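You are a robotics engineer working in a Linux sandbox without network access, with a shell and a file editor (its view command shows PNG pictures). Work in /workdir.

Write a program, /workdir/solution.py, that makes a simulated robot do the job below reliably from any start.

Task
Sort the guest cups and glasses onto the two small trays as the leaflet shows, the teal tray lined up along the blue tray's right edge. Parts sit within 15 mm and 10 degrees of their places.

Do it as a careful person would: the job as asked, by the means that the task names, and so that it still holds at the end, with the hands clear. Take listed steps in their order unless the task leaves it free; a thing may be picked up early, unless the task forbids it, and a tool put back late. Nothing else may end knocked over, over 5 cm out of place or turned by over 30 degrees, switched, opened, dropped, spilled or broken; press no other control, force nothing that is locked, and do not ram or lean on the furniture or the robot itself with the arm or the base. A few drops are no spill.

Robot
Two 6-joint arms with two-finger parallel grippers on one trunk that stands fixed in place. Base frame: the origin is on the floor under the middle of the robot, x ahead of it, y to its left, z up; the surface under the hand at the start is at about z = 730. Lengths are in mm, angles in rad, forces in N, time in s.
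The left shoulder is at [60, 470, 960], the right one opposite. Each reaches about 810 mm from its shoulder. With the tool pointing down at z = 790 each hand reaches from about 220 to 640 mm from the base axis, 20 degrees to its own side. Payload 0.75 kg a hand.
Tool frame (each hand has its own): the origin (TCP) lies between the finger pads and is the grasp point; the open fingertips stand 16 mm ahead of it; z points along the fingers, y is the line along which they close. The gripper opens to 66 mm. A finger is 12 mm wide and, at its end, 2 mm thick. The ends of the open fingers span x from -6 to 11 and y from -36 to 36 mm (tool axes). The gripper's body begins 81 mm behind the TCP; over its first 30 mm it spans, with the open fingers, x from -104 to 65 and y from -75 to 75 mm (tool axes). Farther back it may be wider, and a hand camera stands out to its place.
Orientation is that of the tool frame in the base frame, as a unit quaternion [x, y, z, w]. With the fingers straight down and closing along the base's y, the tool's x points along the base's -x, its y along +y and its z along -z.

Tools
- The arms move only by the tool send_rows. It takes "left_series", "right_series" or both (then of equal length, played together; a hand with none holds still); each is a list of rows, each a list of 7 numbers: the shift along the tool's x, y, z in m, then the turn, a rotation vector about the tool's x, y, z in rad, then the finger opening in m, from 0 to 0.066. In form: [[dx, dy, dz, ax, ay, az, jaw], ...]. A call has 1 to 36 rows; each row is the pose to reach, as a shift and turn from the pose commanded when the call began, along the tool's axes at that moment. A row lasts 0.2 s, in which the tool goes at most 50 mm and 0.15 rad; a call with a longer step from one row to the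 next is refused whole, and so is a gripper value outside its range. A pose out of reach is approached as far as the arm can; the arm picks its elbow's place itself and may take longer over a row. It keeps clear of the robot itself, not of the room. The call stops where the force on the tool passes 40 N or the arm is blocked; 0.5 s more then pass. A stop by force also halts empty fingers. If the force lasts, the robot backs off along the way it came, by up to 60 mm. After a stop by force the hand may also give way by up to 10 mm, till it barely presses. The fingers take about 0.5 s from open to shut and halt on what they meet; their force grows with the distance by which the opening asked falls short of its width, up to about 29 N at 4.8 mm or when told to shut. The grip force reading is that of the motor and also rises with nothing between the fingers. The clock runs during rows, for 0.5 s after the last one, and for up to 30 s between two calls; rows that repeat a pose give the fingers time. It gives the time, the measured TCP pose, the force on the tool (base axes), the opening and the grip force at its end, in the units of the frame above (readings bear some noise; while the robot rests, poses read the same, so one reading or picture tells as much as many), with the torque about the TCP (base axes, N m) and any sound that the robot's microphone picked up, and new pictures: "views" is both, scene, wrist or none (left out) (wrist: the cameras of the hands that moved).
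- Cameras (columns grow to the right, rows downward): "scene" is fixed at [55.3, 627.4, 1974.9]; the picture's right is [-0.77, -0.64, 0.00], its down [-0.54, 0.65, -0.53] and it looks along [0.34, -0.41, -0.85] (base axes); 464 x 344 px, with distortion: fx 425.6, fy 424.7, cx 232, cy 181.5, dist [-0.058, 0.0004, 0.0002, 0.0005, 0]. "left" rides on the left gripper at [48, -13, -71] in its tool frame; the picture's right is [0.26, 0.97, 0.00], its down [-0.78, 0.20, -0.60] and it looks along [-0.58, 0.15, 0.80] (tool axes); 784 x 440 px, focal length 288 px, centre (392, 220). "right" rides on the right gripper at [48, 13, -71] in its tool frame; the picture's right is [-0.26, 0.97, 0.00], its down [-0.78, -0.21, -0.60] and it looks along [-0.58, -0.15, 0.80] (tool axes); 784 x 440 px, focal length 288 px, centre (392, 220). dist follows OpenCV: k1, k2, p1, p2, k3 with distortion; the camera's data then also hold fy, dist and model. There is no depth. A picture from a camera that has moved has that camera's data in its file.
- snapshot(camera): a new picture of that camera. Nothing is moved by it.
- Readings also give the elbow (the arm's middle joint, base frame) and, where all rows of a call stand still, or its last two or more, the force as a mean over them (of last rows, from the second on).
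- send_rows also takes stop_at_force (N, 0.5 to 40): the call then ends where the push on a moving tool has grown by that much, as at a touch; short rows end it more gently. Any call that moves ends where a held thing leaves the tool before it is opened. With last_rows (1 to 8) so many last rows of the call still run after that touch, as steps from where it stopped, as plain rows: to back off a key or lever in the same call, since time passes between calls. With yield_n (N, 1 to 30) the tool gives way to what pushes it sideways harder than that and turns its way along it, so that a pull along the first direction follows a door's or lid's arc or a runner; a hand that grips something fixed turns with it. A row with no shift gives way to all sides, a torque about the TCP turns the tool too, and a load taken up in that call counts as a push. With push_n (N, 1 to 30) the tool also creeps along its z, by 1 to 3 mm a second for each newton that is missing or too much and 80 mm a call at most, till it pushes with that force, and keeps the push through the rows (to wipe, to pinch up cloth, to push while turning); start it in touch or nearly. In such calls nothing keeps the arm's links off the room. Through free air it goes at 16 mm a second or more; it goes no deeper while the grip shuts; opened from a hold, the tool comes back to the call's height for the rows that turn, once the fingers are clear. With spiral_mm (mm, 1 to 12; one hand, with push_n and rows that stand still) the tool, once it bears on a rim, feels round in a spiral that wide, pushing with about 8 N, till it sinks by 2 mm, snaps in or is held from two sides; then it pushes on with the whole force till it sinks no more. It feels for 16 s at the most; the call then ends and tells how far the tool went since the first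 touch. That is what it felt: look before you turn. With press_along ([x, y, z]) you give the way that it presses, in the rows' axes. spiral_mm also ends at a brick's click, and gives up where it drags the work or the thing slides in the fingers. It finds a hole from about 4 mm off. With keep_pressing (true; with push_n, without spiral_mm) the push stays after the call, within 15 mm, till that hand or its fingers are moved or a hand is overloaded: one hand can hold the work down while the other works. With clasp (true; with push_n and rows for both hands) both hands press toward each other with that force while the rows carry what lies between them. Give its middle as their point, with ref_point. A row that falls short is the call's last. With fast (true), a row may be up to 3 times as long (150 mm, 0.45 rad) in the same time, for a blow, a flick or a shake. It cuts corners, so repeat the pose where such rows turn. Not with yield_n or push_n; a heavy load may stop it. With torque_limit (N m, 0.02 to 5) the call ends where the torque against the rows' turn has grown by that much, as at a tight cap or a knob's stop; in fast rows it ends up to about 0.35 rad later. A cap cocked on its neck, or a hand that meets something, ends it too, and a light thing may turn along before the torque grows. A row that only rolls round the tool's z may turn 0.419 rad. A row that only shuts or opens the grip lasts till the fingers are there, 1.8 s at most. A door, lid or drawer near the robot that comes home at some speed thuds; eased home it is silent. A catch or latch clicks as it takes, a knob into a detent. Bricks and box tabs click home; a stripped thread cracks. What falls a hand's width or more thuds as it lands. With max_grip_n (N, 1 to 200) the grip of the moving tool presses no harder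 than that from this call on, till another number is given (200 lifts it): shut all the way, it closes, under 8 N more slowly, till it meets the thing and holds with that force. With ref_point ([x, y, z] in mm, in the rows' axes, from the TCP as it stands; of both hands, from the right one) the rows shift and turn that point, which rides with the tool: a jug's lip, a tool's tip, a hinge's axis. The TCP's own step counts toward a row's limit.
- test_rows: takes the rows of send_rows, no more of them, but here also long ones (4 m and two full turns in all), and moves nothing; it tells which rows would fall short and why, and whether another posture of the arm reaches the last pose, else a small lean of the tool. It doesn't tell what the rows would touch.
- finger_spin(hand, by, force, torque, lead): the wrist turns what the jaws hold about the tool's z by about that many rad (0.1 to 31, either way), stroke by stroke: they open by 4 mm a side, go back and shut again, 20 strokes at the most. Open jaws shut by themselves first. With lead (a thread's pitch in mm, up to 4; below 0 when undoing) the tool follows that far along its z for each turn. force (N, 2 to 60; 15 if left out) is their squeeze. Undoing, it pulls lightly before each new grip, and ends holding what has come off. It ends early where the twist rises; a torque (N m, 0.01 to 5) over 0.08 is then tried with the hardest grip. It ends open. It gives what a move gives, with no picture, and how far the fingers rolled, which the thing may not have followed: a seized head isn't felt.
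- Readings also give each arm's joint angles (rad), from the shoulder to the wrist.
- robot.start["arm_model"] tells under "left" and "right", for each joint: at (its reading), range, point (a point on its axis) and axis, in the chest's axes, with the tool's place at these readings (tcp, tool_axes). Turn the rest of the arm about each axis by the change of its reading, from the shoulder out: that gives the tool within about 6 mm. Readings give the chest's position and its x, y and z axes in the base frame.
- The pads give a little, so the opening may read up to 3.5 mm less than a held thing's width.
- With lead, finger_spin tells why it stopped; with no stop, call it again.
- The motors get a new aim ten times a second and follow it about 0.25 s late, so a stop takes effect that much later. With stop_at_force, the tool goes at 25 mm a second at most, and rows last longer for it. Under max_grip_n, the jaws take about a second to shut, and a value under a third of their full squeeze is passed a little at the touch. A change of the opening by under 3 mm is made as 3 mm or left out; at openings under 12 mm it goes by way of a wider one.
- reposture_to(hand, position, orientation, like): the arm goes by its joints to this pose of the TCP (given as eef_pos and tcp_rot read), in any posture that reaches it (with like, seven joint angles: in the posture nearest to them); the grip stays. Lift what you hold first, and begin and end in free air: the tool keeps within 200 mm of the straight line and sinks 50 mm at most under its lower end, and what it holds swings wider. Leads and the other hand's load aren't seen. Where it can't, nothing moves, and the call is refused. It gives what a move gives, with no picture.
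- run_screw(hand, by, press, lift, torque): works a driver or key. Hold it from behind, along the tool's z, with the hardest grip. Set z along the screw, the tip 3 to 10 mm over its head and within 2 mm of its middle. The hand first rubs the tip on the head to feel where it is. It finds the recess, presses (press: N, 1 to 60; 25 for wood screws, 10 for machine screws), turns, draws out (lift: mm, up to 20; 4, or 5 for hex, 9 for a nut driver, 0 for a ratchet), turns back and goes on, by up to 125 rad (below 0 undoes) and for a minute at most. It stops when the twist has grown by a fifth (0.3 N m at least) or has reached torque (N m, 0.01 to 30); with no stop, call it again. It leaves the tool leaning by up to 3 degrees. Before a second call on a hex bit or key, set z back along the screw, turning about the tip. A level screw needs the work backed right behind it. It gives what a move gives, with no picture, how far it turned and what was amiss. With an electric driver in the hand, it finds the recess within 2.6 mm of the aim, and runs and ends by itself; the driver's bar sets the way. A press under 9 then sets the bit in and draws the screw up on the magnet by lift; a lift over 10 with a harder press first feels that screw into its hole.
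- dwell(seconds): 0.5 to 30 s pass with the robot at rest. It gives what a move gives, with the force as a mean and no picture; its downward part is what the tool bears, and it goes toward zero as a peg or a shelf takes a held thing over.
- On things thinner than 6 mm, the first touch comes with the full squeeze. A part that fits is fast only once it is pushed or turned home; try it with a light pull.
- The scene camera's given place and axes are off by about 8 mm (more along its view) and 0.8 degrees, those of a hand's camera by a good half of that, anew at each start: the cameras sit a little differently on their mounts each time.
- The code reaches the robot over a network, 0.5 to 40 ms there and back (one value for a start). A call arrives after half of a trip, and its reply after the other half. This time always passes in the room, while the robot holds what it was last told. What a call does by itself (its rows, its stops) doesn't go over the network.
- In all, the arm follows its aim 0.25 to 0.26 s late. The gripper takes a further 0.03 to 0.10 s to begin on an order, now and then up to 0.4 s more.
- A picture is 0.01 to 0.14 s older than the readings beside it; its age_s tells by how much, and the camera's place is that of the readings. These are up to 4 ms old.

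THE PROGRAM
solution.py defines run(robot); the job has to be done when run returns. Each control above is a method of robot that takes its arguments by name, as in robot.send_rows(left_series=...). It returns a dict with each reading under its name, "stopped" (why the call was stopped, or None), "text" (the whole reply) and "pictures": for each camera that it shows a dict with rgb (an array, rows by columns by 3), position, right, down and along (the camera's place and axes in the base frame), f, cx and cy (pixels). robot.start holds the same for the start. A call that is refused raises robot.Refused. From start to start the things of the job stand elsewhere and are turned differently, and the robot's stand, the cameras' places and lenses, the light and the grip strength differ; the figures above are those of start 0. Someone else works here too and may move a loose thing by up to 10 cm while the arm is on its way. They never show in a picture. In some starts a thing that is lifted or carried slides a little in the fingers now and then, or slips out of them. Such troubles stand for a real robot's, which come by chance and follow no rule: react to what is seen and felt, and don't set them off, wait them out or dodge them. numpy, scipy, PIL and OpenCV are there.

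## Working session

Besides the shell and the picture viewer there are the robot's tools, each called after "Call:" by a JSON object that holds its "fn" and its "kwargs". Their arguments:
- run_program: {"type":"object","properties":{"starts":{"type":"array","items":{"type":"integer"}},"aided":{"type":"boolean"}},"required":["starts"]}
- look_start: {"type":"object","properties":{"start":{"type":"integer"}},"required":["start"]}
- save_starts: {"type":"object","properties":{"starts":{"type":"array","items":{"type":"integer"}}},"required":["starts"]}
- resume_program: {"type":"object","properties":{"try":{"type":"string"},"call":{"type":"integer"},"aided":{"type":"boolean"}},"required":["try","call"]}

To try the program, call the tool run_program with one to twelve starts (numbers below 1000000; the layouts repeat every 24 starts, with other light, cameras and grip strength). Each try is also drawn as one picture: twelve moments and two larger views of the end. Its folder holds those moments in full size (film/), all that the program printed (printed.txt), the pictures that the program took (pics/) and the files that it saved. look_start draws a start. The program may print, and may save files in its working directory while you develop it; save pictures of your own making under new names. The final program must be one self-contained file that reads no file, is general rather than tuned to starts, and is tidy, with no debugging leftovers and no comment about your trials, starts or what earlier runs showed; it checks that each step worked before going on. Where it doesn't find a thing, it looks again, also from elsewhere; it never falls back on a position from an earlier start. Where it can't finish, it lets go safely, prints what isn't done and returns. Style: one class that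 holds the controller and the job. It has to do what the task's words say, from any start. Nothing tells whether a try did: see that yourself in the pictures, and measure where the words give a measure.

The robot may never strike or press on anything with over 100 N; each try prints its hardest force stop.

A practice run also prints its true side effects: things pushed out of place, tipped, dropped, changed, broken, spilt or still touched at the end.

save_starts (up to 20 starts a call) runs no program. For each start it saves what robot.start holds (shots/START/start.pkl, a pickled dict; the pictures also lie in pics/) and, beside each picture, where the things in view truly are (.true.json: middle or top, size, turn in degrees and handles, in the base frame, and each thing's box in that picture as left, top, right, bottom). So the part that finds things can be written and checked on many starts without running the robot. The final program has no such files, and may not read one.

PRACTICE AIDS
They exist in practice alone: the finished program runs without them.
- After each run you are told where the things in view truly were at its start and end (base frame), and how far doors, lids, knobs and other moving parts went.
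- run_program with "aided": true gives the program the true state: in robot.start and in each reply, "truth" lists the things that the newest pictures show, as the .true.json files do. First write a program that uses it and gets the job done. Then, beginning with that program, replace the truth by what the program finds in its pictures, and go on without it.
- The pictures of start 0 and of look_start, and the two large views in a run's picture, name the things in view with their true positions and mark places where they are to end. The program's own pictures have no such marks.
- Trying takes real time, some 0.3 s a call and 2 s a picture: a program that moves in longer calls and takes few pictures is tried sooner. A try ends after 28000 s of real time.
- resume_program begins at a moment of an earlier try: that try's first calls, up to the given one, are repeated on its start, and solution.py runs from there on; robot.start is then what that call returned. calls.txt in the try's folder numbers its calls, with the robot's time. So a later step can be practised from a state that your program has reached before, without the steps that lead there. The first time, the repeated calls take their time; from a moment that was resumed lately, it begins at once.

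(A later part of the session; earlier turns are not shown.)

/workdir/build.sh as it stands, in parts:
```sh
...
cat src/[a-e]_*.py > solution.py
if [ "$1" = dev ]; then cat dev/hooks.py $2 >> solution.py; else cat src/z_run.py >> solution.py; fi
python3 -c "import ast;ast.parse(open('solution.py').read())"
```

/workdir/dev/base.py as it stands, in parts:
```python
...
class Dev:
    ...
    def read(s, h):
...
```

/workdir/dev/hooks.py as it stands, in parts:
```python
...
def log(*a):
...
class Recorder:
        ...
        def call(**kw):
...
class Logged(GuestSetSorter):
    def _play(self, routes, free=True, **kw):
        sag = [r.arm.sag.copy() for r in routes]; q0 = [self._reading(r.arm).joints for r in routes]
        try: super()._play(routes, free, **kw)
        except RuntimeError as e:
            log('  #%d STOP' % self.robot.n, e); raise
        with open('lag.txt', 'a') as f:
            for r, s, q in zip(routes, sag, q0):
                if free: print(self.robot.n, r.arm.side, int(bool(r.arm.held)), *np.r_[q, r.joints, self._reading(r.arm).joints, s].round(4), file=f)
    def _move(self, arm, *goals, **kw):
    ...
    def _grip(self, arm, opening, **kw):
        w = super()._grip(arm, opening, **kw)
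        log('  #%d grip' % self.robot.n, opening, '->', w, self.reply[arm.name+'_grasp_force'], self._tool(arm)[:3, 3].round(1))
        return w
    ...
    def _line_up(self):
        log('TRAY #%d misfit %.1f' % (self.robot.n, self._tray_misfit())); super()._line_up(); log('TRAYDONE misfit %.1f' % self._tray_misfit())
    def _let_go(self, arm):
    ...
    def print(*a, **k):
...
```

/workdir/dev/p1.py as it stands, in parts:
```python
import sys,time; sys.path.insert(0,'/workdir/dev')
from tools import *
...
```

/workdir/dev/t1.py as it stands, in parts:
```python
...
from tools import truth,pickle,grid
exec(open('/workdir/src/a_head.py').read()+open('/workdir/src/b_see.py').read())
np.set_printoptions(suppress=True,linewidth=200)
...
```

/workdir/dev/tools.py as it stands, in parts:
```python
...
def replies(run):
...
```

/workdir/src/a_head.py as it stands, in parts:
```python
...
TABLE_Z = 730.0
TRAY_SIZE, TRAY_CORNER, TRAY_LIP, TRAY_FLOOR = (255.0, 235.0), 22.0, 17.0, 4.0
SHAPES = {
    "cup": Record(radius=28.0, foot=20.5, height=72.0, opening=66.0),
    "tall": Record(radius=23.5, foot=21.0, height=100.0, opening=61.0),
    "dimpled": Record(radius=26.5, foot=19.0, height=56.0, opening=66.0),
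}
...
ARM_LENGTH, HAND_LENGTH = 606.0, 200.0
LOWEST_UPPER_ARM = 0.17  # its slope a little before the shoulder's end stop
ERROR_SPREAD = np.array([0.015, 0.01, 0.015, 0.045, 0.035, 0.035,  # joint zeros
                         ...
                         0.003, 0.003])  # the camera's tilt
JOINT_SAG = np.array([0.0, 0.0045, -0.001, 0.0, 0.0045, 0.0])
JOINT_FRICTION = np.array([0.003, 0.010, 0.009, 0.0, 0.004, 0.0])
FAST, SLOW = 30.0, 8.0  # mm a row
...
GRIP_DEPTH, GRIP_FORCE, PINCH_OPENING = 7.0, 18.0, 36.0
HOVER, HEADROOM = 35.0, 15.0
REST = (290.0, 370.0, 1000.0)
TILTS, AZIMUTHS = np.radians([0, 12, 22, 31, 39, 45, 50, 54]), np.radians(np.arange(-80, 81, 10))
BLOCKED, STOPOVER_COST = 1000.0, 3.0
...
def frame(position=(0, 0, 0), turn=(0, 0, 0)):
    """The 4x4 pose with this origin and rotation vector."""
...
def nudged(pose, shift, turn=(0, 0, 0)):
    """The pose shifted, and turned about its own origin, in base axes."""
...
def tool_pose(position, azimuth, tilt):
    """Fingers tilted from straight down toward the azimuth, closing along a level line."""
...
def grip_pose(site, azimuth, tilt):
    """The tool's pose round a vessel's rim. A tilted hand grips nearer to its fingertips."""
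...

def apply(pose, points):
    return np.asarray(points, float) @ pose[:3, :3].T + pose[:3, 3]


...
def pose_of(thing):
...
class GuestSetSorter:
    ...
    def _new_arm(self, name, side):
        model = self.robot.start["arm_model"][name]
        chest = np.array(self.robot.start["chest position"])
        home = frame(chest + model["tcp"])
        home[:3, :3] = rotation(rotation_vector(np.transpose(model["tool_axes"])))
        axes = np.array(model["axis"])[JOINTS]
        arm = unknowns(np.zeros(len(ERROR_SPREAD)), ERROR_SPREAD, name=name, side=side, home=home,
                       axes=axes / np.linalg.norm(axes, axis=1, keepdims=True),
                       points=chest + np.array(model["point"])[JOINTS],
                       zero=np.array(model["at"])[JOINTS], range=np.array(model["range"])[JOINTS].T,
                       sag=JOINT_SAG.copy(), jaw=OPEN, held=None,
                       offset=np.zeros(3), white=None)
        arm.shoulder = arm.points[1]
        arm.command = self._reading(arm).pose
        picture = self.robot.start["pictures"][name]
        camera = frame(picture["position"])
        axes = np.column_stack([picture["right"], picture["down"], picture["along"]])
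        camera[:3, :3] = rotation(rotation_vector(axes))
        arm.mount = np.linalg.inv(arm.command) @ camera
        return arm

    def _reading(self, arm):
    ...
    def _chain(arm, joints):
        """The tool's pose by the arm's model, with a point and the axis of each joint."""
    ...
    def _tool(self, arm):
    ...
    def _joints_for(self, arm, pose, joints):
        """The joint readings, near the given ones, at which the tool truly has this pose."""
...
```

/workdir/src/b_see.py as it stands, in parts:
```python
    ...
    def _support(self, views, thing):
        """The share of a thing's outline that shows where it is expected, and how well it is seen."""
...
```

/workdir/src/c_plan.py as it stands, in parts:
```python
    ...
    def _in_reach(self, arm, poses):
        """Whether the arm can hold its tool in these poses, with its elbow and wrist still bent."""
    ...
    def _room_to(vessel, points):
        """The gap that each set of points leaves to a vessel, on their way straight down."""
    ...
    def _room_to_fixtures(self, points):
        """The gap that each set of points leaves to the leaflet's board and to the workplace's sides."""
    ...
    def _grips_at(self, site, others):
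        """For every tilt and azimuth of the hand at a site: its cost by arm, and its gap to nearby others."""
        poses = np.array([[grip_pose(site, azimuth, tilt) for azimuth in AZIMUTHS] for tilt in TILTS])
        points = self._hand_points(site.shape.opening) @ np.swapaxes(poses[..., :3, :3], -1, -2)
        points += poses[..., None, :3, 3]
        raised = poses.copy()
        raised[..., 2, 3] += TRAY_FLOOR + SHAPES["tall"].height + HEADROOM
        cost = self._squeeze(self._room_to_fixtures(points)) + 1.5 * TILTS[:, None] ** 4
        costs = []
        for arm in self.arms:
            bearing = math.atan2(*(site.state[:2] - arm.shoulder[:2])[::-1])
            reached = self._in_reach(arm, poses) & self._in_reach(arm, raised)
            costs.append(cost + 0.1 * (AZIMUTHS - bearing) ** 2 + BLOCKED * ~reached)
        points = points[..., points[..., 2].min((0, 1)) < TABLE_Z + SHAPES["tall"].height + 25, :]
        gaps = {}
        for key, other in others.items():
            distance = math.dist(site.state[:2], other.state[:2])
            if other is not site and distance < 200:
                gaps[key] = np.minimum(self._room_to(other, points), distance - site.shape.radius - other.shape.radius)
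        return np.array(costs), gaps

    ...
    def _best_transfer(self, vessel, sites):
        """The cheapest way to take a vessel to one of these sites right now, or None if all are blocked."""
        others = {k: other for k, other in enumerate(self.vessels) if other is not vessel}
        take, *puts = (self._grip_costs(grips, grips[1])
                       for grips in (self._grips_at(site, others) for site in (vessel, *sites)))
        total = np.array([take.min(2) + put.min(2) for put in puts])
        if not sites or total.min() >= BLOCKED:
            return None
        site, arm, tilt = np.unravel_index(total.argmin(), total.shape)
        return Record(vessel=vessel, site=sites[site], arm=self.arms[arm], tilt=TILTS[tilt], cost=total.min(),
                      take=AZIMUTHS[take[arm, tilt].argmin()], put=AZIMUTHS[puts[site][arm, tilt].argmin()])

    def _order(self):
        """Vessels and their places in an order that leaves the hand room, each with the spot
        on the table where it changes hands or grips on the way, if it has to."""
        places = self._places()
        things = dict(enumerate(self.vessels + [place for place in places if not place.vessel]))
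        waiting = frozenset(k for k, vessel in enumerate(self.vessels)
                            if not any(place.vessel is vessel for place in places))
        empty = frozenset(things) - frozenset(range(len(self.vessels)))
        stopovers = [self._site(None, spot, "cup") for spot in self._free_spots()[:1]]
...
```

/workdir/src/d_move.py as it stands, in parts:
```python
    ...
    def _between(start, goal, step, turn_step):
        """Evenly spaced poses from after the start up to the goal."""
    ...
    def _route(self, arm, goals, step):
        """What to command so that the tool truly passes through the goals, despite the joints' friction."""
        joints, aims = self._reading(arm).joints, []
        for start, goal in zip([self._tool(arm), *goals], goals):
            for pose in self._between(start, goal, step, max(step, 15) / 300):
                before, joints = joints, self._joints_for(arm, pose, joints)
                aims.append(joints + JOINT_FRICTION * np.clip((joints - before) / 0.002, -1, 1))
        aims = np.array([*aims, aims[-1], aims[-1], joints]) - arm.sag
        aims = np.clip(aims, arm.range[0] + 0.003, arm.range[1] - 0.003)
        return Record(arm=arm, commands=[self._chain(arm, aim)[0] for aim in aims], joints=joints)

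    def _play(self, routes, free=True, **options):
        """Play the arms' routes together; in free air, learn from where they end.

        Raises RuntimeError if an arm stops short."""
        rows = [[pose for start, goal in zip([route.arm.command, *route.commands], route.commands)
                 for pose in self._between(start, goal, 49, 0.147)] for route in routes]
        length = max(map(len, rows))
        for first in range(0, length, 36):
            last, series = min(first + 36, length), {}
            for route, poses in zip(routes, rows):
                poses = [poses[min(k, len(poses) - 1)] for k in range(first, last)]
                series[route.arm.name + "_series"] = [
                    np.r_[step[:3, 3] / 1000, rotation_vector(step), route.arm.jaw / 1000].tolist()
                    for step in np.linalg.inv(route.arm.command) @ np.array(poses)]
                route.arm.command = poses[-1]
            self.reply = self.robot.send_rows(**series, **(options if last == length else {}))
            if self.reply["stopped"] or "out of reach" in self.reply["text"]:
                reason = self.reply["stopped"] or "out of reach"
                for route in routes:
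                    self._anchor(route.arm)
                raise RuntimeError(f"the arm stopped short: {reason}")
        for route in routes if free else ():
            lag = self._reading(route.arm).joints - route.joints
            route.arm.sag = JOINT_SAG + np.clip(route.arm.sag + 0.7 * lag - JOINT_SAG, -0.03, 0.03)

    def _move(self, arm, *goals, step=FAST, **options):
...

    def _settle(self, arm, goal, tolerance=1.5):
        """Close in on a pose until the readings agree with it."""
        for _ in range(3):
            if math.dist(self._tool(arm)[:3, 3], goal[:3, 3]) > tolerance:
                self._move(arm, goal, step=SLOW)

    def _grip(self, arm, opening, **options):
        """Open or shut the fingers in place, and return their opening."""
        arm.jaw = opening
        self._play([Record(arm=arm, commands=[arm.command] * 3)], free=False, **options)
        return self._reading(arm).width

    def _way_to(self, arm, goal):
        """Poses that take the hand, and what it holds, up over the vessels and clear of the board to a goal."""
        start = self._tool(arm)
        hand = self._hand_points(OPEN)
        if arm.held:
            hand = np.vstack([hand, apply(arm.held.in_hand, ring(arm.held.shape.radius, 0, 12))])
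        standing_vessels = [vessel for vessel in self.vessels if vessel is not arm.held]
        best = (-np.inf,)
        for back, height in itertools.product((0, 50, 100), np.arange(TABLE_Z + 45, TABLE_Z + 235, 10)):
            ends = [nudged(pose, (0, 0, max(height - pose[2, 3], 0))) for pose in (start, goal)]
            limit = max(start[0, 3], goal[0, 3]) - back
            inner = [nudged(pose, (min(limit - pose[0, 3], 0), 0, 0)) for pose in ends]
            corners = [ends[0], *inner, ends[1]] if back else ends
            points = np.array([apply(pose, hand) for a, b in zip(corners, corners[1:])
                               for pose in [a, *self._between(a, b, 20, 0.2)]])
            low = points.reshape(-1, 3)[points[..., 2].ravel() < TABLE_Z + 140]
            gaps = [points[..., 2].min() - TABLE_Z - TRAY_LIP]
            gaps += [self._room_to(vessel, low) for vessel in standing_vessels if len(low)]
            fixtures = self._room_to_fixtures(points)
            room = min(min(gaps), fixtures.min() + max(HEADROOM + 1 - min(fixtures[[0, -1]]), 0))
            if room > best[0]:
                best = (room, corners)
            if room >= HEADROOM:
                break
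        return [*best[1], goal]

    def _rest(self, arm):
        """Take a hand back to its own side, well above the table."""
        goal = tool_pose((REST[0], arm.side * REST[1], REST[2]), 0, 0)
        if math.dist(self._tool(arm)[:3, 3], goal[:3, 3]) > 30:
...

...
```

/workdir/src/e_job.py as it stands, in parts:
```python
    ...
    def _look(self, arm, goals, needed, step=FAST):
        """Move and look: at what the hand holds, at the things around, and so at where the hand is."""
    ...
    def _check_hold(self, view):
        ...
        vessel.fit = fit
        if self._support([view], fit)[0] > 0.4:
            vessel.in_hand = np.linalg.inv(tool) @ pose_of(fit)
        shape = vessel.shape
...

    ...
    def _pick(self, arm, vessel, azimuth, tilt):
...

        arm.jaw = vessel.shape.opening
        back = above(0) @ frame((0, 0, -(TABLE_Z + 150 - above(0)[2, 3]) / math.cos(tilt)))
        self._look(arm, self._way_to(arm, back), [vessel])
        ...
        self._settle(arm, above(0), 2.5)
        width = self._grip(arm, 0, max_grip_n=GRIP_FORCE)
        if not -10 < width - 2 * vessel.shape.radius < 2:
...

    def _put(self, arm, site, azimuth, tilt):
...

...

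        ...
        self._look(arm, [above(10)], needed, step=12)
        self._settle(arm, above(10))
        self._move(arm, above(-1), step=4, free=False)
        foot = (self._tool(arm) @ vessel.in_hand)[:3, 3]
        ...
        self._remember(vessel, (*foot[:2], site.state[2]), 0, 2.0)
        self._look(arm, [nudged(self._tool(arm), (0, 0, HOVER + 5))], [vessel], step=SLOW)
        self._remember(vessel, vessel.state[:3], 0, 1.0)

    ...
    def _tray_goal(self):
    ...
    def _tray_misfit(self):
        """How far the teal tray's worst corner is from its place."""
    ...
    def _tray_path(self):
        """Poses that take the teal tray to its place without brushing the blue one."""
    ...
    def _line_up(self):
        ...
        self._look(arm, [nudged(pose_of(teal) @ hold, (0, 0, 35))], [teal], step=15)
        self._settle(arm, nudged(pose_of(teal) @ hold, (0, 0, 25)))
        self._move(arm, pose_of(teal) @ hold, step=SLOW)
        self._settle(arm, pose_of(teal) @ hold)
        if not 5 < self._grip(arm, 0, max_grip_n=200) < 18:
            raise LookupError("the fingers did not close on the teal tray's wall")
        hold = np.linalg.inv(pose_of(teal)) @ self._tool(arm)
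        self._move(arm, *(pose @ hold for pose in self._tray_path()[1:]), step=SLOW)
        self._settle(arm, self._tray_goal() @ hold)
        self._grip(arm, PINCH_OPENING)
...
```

```bash
cd /workdir; export OMP_NUM_THREADS=1
python3 - <<'E'
import sys; sys.path.insert(0,'/workdir/dev')
from tools import *
L=replies('008_start25')
print([l for l in L[249]['text'].split('\n') if 'reach' in l], [k for k in L[249] if 'reach' in k])
s=open('src/a_head.py').read()
s=s.replace("JOINT_SAG = np.array([0.0, 0.0045, -0.001, 0.0, 0.0045, 0.0])\nJOINT_FRICTION = np.array([0.003, 0.010, 0.009, 0.0, 0.004, 0.0])",
"JOINT_SAG = np.array([0.0, 0.022, 0.009, 0.0, 0.001, 0.0])  # with the wrist 500 mm out\nJOINT_FRICTION = np.array([0.0043, 0.0135, 0.0087, 0.001, 0.004, 0.003])")
s=s.replace("sag=JOINT_SAG.copy(), jaw","lag=np.zeros(6), jaw").replace("LOWEST_UPPER_ARM = 0.17","LOWEST_UPPER_ARM = 0.165")
open('src/a_head.py','w').write(s)
s=open('src/d_move.py').read()
old=s[s.index("        joints, aims = self._reading(arm).joints, []"):s.index("    def _play(")]
s=s.replace(old,'''        joints, aims = self._reading(arm).joints, []
        for start, goal in zip([self._tool(arm), *goals], goals):
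            for pose in self._between(start, goal, step, max(step, 15) / 300):
                before, joints = joints, self._joints_for(arm, pose, joints)
                load = math.dist(apply(pose, (0, 0, -HAND_LENGTH))[:2], arm.shoulder[:2]) / 500
                resting = joints - JOINT_SAG * load - arm.lag
                push = np.clip((joints - before) / 0.002, -1, 1)
                aims.append(resting + JOINT_FRICTION * (0.4 + 0.6 * load) * push)
        aims = np.clip([*aims, aims[-1], aims[-1], resting], arm.range[0] + 0.003, arm.range[1] - 0.003)
        return Record(arm=arm, commands=[self._chain(arm, aim)[0] for aim in aims], joints=joints, push=push)

''')
s=s.replace('''            lag = self._reading(route.arm).joints - route.joints
            route.arm.sag = JOINT_SAG + np.clip(route.arm.sag + 0.7 * lag - JOINT_SAG, -0.03, 0.03)
''','''            miss = self._reading(route.arm).joints - route.joints
            route.arm.lag = np.clip(route.arm.lag + 0.5 * miss, -0.025, 0.025)
''')
old=s[s.index("    def _settle("):s.index("    def _grip(")]
s=s.replace(old,'''    def _settle(self, arm, goal, tolerance=(3.0, 1.5, 3.0)):
        """Close in on a pose until the readings agree with it along each of the tool's axes."""
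        for _ in range(3):
            if (np.abs((np.linalg.inv(goal) @ self._tool(arm))[:3, 3]) > tolerance).any():
                self._move(arm, goal, step=SLOW)

''')
old=s[s.index("        standing_vessels = "):s.index("    def _rest(")]
s=s.replace(old,'''        obstacles = [vessel for vessel in self.vessels if vessel is not arm.held]
        best = (-np.inf,)
        for back, height in itertools.product((0, 50, 100), np.arange(TABLE_Z + 45, TABLE_Z + 235, 10)):
            ends = [nudged(pose, (0, 0, max(height - pose[2, 3], 0))) for pose in (start, goal)]
            limit = max(start[0, 3], goal[0, 3]) - back
            inner = [nudged(pose, (min(limit - pose[0, 3], 0), 0, 0)) for pose in ends]
            corners = [ends[0], *inner, ends[1]] if back else ends
            poses = [pose for a, b in zip(corners, corners[1:]) for pose in self._between(a, b, 20, 0.2)]
            points = np.array([apply(pose, hand) for pose in [corners[0], *poses]])
            low = points[points[..., 2] < TABLE_Z + 140]
            fixtures = self._room_to_fixtures(points)
            room = min(points[..., 2].min() - TABLE_Z - TRAY_LIP,
                       fixtures.min() + max(HEADROOM + 1 - min(fixtures[[0, -1]]), 0),
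                       *(self._room_to(vessel, low) for vessel in obstacles if len(low)))
            if not self._in_reach(arm, np.array(poses)).all():
                room = min(room, 5) - 1
            if room > best[0]:
                best = (room, corners)
            if room >= HEADROOM:
                break
        return [*best[1], goal]

''')
open('src/d_move.py','w').write(s)

s=open('src/c_plan.py').read()
s=s.replace('''        raised = poses.copy()
        raised[..., 2, 3] += TRAY_FLOOR + SHAPES["tall"].height + HEADROOM
''','''        raised = poses.copy()
        raised[..., 2, 3] += CARRY_HEIGHT
''')
old=s[s.index("        total = np.array([take.min(2)"):s.index("    def _order(")]
s=s.replace(old,'''        totals = np.array([take[..., None] + put[..., None, :] for put in puts])
        for index in np.argsort(totals, axis=None)[:min((totals < BLOCKED).sum(), 200)]:
            site, arm, tilt, first, second = np.unravel_index(index, totals.shape)
            way = Record(site=sites[site], arm=self.arms[arm], tilt=TILTS[tilt], take=AZIMUTHS[first], put=AZIMUTHS[second])
            ends = (nudged(grip_pose(*end, way.tilt), (0, 0, CARRY_HEIGHT))
                    for end in ((vessel, way.take), (way.site, way.put)))
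            if self._in_reach(way.arm, np.array(self._between(*ends, 20, 0.1))).all():
                return way
        return None

''')
open('src/c_plan.py','w').write(s)
s=open('src/a_head.py').read()
s=s.replace("HOVER, HEADROOM = 35.0, 15.0","HOVER, HEADROOM, CARRY_HEIGHT = 35.0, 15.0, 120.0")
s=s.replace('''def apply(pose, points):''','''def approach(site, azimuth, tilt):
    """A pose to look at a vessel from, steeper than its grip, and the pose high above that grip."""
    above = grip_pose(site, azimuth, tilt)
    above[2, 3] = TABLE_Z + 145
    back = (HAND_LENGTH + 30) * math.sin(tilt) - HAND_LENGTH * math.sin(0.6 * tilt)
    position = above[:3, 3] - back * np.array([math.cos(azimuth), math.sin(azimuth), 0])
    return tool_pose(position, azimuth, 0.6 * tilt), above


def apply(pose, points):''')
open('src/a_head.py','w').write(s)
s=open('src/e_job.py').read()
old=s[s.index("        back = above(0) @ frame("):s.index("        width = self._grip(arm, 0")]
s=s.replace(old,'''        self._look(arm, self._way_to(arm, approach(vessel, azimuth, tilt)[0]), [vessel])
        self._look(arm, [approach(vessel, azimuth, tilt)[1], above(HOVER)], [vessel], step=15)
        self._settle(arm, above(HOVER))
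        self._move(arm, above(0), step=SLOW)
        self._settle(arm, above(0), (3.5, 2.5, 3.5))
''')
s=s.replace('''        self._settle(arm, above(10))
''','''        self._settle(arm, above(10), (3.5, 3.0, 3.5))
''')
s=s.replace('''        self._look(arm, [nudged(self._tool(arm), (0, 0, HOVER + 5))], [vessel], step=SLOW)
''','''        self._move(arm, nudged(self._tool(arm), (0, 0, HOVER)), step=SLOW)
        self._look(arm, approach(vessel, azimuth, tilt)[::-1], [vessel])
''')
s=s.replace("if self._support([view], fit)[0] > 0.4:","if min(self._support([view], fit)) > 0.45:")
s=s.replace('''        hold = np.linalg.inv(pose_of(teal)) @ self._tool(arm)
        self._move(arm, *(pose''','''        hold[1:3, 3] = (np.linalg.inv(pose_of(teal)) @ self._tool(arm))[1:3, 3]
        self._move(arm, *(pose''')
s=s.replace('''        self._settle(arm, nudged(pose_of(teal) @ hold, (0, 0, 25)))
''','')
s=s.replace("self._settle(arm, pose_of(teal) @ hold)","self._settle(arm, pose_of(teal) @ hold, (4.0, 3.0, 1.5))")
s=s.replace("self._settle(arm, self._tray_goal() @ hold)","self._settle(arm, self._tray_goal() @ hold, (1.5, 1.5, 3.0))")
s=s.replace("self._move(arm, *(pose @ hold for pose in self._tray_path()[1:]), step=SLOW)","self._move(arm, *(pose @ hold for pose in self._tray_path()[1:]), step=SLOW, free=False)")
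open('src/e_job.py','w').write(s)
s=open('dev/hooks.py').read()
s=s.replace("sag = [r.arm.sag.copy() for r in routes]","sag = [r.arm.lag.copy() for r in routes]").replace("self._reading(r.arm).joints, s].round(4)","self._reading(r.arm).joints, s, r.push].round(4)")
s=s.replace("        w = super()._grip(arm, opening, **kw)\n","        self.before_grip = self._tool(arm); w = super()._grip(arm, opening, **kw)\n")
s=s.replace("log('TRAYDONE misfit %.1f' % self._tray_misfit())","P = np.linalg.inv(pose_of(self.trays['teal'])); H = P@self.before_grip; G = P@self._tray_goal(); log('TRAYDONE misfit %.1f' % self._tray_misfit(), 'hold', H[:3, 3].round(1), np.degrees(math.atan2(-H[1, 1], -H[0, 1])).round(1), 'goal', G[:2, 3].round(1), np.degrees(G[1, 0]).round(1))")
open('dev/hooks.py','w').write(s)
E
./build.sh dev
```

```text
["right hand out of reach, approached as far as the arm can: row 14 (row 14: the arm can't take that pose from this posture; short by 17.0 mm and 0.052 rad)"] ['right hand out of reach, approached as far as the arm can']
```

Call:
{"fn": "run_program", "kwargs": {"starts": [25,26,27,28]}}

```text
start 25: the program ran to its end; ended at 776 s after 287 calls; force stops 0; side effects: none; picture: runs/009_start25/film.png
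truly, at the start (base frame, mm): small tray middle [557.0, 134.0, 739.0], turned -85.0 degrees; small tray middle [482.0, -161.0, 739.0], turned -99.0 degrees; guest cup middle [494.0, 326.0, 766.0], turned -67.0 degrees; guest cup middle [380.0, 451.0, 766.0], turned 114.0 degrees; guest cup middle [700.0, -361.0, 766.0], turned 50.0 degrees; guest cup middle [711.0, 421.0, 766.0], turned -110.0 degrees; guest cup middle [679.0, 321.0, 766.0], turned 38.0 degrees; guest cup middle [405.0, -444.0, 766.0], turned 147.0 degrees; tall guest glass middle [605.0, 458.0, 780.0], turned 107.0 degrees; tall guest glass middle [505.0, -348.0, 780.0], turned 128.0 degrees; tall guest glass middle [593.0, -453.0, 780.0], turned -156.0 degrees; dimpled guest glass middle [373.0, -352.0, 758.0], turned 179.0 degrees; dimpled guest glass middle [519.0, 446.0, 758.0], turned 13.0 degrees; dimpled guest glass middle [711.0, -459.0, 758.0], turned 85.0 degrees; dimpled guest glass middle [762.0, -240.0, 758.0], turned -173.0 degrees; dimpled guest glass middle [595.0, 320.0, 758.0], turned 50.0 degrees
truly, at the end (base frame, mm): small tray middle [557.0, 134.0, 739.0], turned -85.0 degrees; small tray middle [579.0, -109.0, 739.0], turned -86.0 degrees; guest cup middle [631.0, 214.0, 770.0], turned -87.0 degrees; guest cup middle [638.0, 142.0, 770.0], turned 34.0 degrees; guest cup middle [552.0, 207.0, 770.0], turned 121.0 degrees; guest cup middle [559.0, 134.0, 770.0], turned -140.0 degrees; guest cup middle [473.0, 201.0, 770.0], turned 17.0 degrees; guest cup middle [475.0, 127.0, 770.0], turned -103.0 degrees; tall guest glass middle [647.0, 69.0, 784.0], turned 38.0 degrees; tall guest glass middle [485.0, 55.0, 784.0], turned 118.0 degrees; tall guest glass middle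 [563.0, 60.0, 784.0], turned -26.0 degrees; dimpled guest glass middle [543.0, -186.0, 762.0], turned -151.0 degrees; dimpled guest glass middle [535.0, -37.0, 762.0], turned -57.0 degrees; dimpled guest glass middle [665.0, -101.0, 762.0], turned 125.0 degrees; dimpled guest glass middle [578.0, -107.0, 762.0], turned 157.0 degrees; dimpled guest glass middle [497.0, -118.0, 762.0], turned 59.0 degrees
Looking again: the blue tray is not where it was

start 26: the program crashed; ended at 98 s after 33 calls; force stops 0; side effects: none; picture: runs/009_start26/film.png
truly, at the start (base frame, mm): small tray middle [519.0, 134.0, 739.0], turned -83.0 degrees; small tray middle [447.0, -166.0, 739.0], turned -89.0 degrees; guest cup middle [511.0, 325.0, 766.0], turned -50.0 degrees; guest cup middle [300.0, 300.0, 766.0], turned 102.0 degrees; guest cup middle [595.0, -343.0, 766.0], turned 31.0 degrees; guest cup middle [782.0, 349.0, 766.0], turned -114.0 degrees; guest cup middle [730.0, 255.0, 766.0], turned 18.0 degrees; guest cup middle [321.0, -385.0, 766.0], turned 125.0 degrees; tall guest glass middle [607.0, 449.0, 780.0], turned 101.0 degrees; tall guest glass middle [508.0, -350.0, 780.0], turned 134.0 degrees; tall guest glass middle [596.0, -438.0, 780.0], turned -164.0 degrees; dimpled guest glass middle [428.0, -350.0, 758.0], turned 170.0 degrees; dimpled guest glass middle [518.0, 421.0, 758.0], turned 26.0 degrees; dimpled guest glass middle [756.0, -383.0, 758.0], turned 80.0 degrees; dimpled guest glass middle [719.0, -305.0, 758.0], turned -178.0 degrees; dimpled guest glass middle [597.0, 327.0, 758.0], turned 63.0 degrees
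truly, at the end (base frame, mm): small tray middle [519.0, 134.0, 739.0], turned -83.0 degrees; small tray middle [357.0, -160.0, 739.0], turned -88.0 degrees; guest cup middle [511.0, 325.0, 766.0], turned -50.0 degrees; guest cup middle [300.0, 300.0, 766.0], turned 102.0 degrees; guest cup middle [595.0, -343.0, 766.0], turned 31.0 degrees; guest cup middle [782.0, 349.0, 766.0], turned -114.0 degrees; guest cup middle [730.0, 255.0, 766.0], turned 18.0 degrees; guest cup middle [321.0, -385.0, 766.0], turned 125.0 degrees; tall guest glass middle [607.0, 449.0, 780.0], turned 101.0 degrees; tall guest glass middle [508.0, -350.0, 780.0], turned 134.0 degrees; tall guest glass middle [596.0, -438.0, 780.0], turned -164.0 degrees; dimpled guest glass middle [428.0, -350.0, 758.0], turned 170.0 degrees; dimpled guest glass middle [518.0, 421.0, 758.0], turned 26.0 degrees; dimpled guest glass middle [756.0, -383.0, 758.0], turned 80.0 degrees; dimpled guest glass middle [719.0, -305.0, 758.0], turned -178.0 degrees; dimpled guest glass middle [597.0, 327.0, 758.0], turned 63.0 degrees
Looking again: the teal tray is not where it was
Traceback (most recent call last):
  File "solution.py", line 1267, in run
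    try: Logged(Recorder(robot)).sort()
         ~~~~~~~~~~~~~~~~~~~~~~~~~~~~^^
  File "solution.py", line 1184, in sort
    while steps < 30 and self._next_step():
                         ~~~~~~~~~~~~~~~^^
  File "solution.py", line 1170, in _next_step
    self._line_up()
    ~~~~~~~~~~~~~^^
  File "solution.py", line 1256, in _line_up
    log('TRAY #%d misfit %.1f' % (self.robot.n, self._tray_misfit())); super()._line_up(); P = np.linalg.inv(pose_of(self.trays['teal'])); H = P@self.before_grip; G = P@self._tray_goal(); log('TRAYDONE misfit %.1f' % self._tray_misfit(), 'hold', H[:3, 3].round(1), np.degrees(math.atan2(-H[1, 1], -H[0, 1])).round(1), 'goal', G[:2, 3].round(1), np.degrees(G[1, 0]).round(1))
                                                                       ~~~~~~~~~~~~~~~~^^
  File "solution.py", line 1136, in _line_up
    self._move(arm, pose_of(teal) @ hold, step=SLOW)
    ~~~~~~~~~~^^^^^^^^^^^^^^^^^^^^^^^^^^^^^^^^^^^^^^
  File "solution.py", line 1221, in _move
    super()._move(arm, *goals, **kw)
    ~~~~~~~~~~~~~^^^^^^^^^^^^^^^^^^^
  File "solution.py", line 901, in _move
    self._play([self._route(arm, goals, step)], **options)
    ~~~~~~~~~~^^^^^^^^^^^^^^^^^^^^^^^^^^^^^^^^^^^^^^^^^^^^
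  File "solution.py", line 1214, in _play
    try: super()._play(routes, free, **kw)
         ~~~~~~~~~~~~~^^^^^^^^^^^^^^^^^^^^
  File "solution.py", line 894, in _play
    self._anchor(route.arm)
    ~~~~~~~~~~~~^^^^^^^^^^^
  File "solution.py", line 860, in _anchor
    self.reply = self.robot.reposture_to(hand=arm.name, position=position, orientation=orientation, like=joints)
                 ~~~~~~~~~~~~~~~~~~~~~~~^^^^^^^^^^^^^^^^^^^^^^^^^^^^^^^^^^^^^^^^^^^^^^^^^^^^^^^^^^^^^^^^^^^^^^^^
  File "solution.py", line 1207, in call
    rep = getattr(s.r, name)(**kw); s.n += 1
Refused: it found no way there; nothing moved

start 27: the program ran to its end; ended at 773 s after 298 calls; force stops 0; side effects: none; picture: runs/009_start27/film.png
truly, at the start (base frame, mm): small tray middle [543.0, 115.0, 739.0], turned -89.0 degrees; small tray middle [540.0, -158.0, 739.0], turned -99.0 degrees; guest cup middle [465.0, 321.0, 766.0], turned -59.0 degrees; guest cup middle [379.0, 410.0, 766.0], turned 96.0 degrees; guest cup middle [618.0, -355.0, 766.0], turned 46.0 degrees; guest cup middle [787.0, 341.0, 766.0], turned -98.0 degrees; guest cup middle [688.0, 332.0, 766.0], turned 63.0 degrees; guest cup middle [360.0, -442.0, 766.0], turned 126.0 degrees; tall guest glass middle [604.0, 404.0, 780.0], turned 103.0 degrees; tall guest glass middle [507.0, -352.0, 780.0], turned 131.0 degrees; tall guest glass middle [598.0, -446.0, 780.0], turned -165.0 degrees; dimpled guest glass middle [429.0, -353.0, 758.0], turned 173.0 degrees; dimpled guest glass middle [513.0, 432.0, 758.0], turned 35.0 degrees; dimpled guest glass middle [744.0, -436.0, 758.0], turned 115.0 degrees; dimpled guest glass middle [748.0, -298.0, 758.0], turned 166.0 degrees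; dimpled guest glass middle [595.0, 320.0, 758.0], turned 50.0 degrees
truly, at the end (base frame, mm): small tray middle [543.0, 115.0, 739.0], turned -89.0 degrees; small tray middle [550.0, -130.0, 739.0], turned -89.0 degrees; guest cup middle [622.0, 189.0, 770.0], turned -79.0 degrees; guest cup middle [624.0, 118.0, 770.0], turned 27.0 degrees; guest cup middle [541.0, 187.0, 770.0], turned 75.0 degrees; guest cup middle [543.0, 113.0, 770.0], turned -58.0 degrees; guest cup middle [462.0, 186.0, 770.0], turned 33.0 degrees; guest cup middle [464.0, 115.0, 770.0], turned -125.0 degrees; tall guest glass middle [627.0, 44.0, 784.0], turned 34.0 degrees; tall guest glass middle [542.0, 43.0, 784.0], turned 121.0 degrees; tall guest glass middle [469.0, 43.0, 784.0], turned -115.0 degrees; dimpled guest glass middle [509.0, -206.0, 762.0], turned -146.0 degrees; dimpled guest glass middle [509.0, -55.0, 762.0], turned -64.0 degrees; dimpled guest glass middle [631.0, -129.0, 762.0], turned -176.0 degrees; dimpled guest glass middle [549.0, -135.0, 762.0], turned 166.0 degrees; dimpled guest glass middle [468.0, -131.0, 762.0], turned -40.0 degrees

start 28: the program ran to its end; ended at 708 s after 279 calls; force stops 0; side effects: none; picture: runs/009_start28/film.png
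truly, at the start (base frame, mm): small tray middle [512.0, 189.0, 739.0], turned -94.0 degrees; small tray middle [471.0, -117.0, 739.0], turned -94.0 degrees; guest cup middle [511.0, 375.0, 766.0], turned -50.0 degrees; guest cup middle [353.0, 450.0, 766.0], turned 100.0 degrees; guest cup middle [663.0, -294.0, 766.0], turned 69.0 degrees; guest cup middle [738.0, 480.0, 766.0], turned -114.0 degrees; guest cup middle [705.0, 266.0, 766.0], turned 79.0 degrees; guest cup middle [396.0, -309.0, 766.0], turned 117.0 degrees; tall guest glass middle [597.0, 471.0, 780.0], turned 98.0 degrees; tall guest glass middle [507.0, -302.0, 780.0], turned 131.0 degrees; tall guest glass middle [600.0, -391.0, 780.0], turned -164.0 degrees; dimpled guest glass middle [304.0, -310.0, 758.0], turned -169.0 degrees; dimpled guest glass middle [519.0, 471.0, 758.0], turned 33.0 degrees; dimpled guest glass middle [769.0, -314.0, 758.0], turned 72.0 degrees; dimpled guest glass middle [709.0, -167.0, 758.0], turned 141.0 degrees; dimpled guest glass middle [595.0, 370.0, 758.0], turned 50.0 degrees
truly, at the end (base frame, mm): small tray middle [512.0, 189.0, 739.0], turned -94.0 degrees; small tray middle [495.0, -53.0, 739.0], turned -95.0 degrees; guest cup middle [596.0, 257.0, 770.0], turned -90.0 degrees; guest cup middle [592.0, 182.0, 770.0], turned 70.0 degrees; guest cup middle [518.0, 262.0, 770.0], turned 125.0 degrees; guest cup middle [511.0, 189.0, 770.0], turned -141.0 degrees; guest cup middle [440.0, 269.0, 770.0], turned 29.0 degrees; guest cup middle [434.0, 194.0, 770.0], turned 167.0 degrees; tall guest glass middle [588.0, 116.0, 784.0], turned 68.0 degrees; tall guest glass middle [504.0, 116.0, 784.0], turned 111.0 degrees; tall guest glass middle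 [427.0, 121.0, 784.0], turned -84.0 degrees; dimpled guest glass middle [445.0, -125.0, 762.0], turned -156.0 degrees; dimpled guest glass middle [459.0, 27.0, 762.0], turned -26.0 degrees; dimpled guest glass middle [571.0, -56.0, 762.0], turned 124.0 degrees; dimpled guest glass middle [496.0, -54.0, 762.0], turned 120.0 degrees; dimpled guest glass middle [411.0, -45.0, 762.0], turned -1.0 degrees
```

```bash
cd /workdir && ls && cat build.sh && wc -l src/* solution.py dev/*
```

```text
build.sh
dev
pics
runs
shots
solution.py
src
start0
v
#!/bin/sh
# build.sh            -> final solution.py
# build.sh dev FILE   -> with logging hooks and FILE appended
cd /workdir
cat src/[a-e]_*.py > solution.py
if [ "$1" = dev ]; then cat dev/hooks.py $2 >> solution.py; else cat src/z_run.py >> solution.py; fi
python3 -c "import ast;ast.parse(open('solution.py').read())"
   265 src/a_head.py
   415 src/b_see.py
   165 src/c_plan.py
   112 src/d_move.py
   236 src/e_job.py
  1269 solution.py
    47 dev/base.py
    16 dev/e1.py
    14 dev/e2.py
     8 dev/e3.py
    59 dev/f1.py
   103 dev/fit0.py
    23 dev/g1.py
    76 dev/hooks.py
    16 dev/k2.py
    65 dev/k3.py
    45 dev/kin0.py
    27 dev/l1.py
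    13 dev/l2.py
    32 dev/l3.py
    15 dev/lag.py
    17 dev/lag2.py
    30 dev/p1.py
    26 dev/t1.py
    14 dev/t2.py
    61 dev/tools.py
     5 dev/v1.py
    55 dev/x1.py
  3229 total
```

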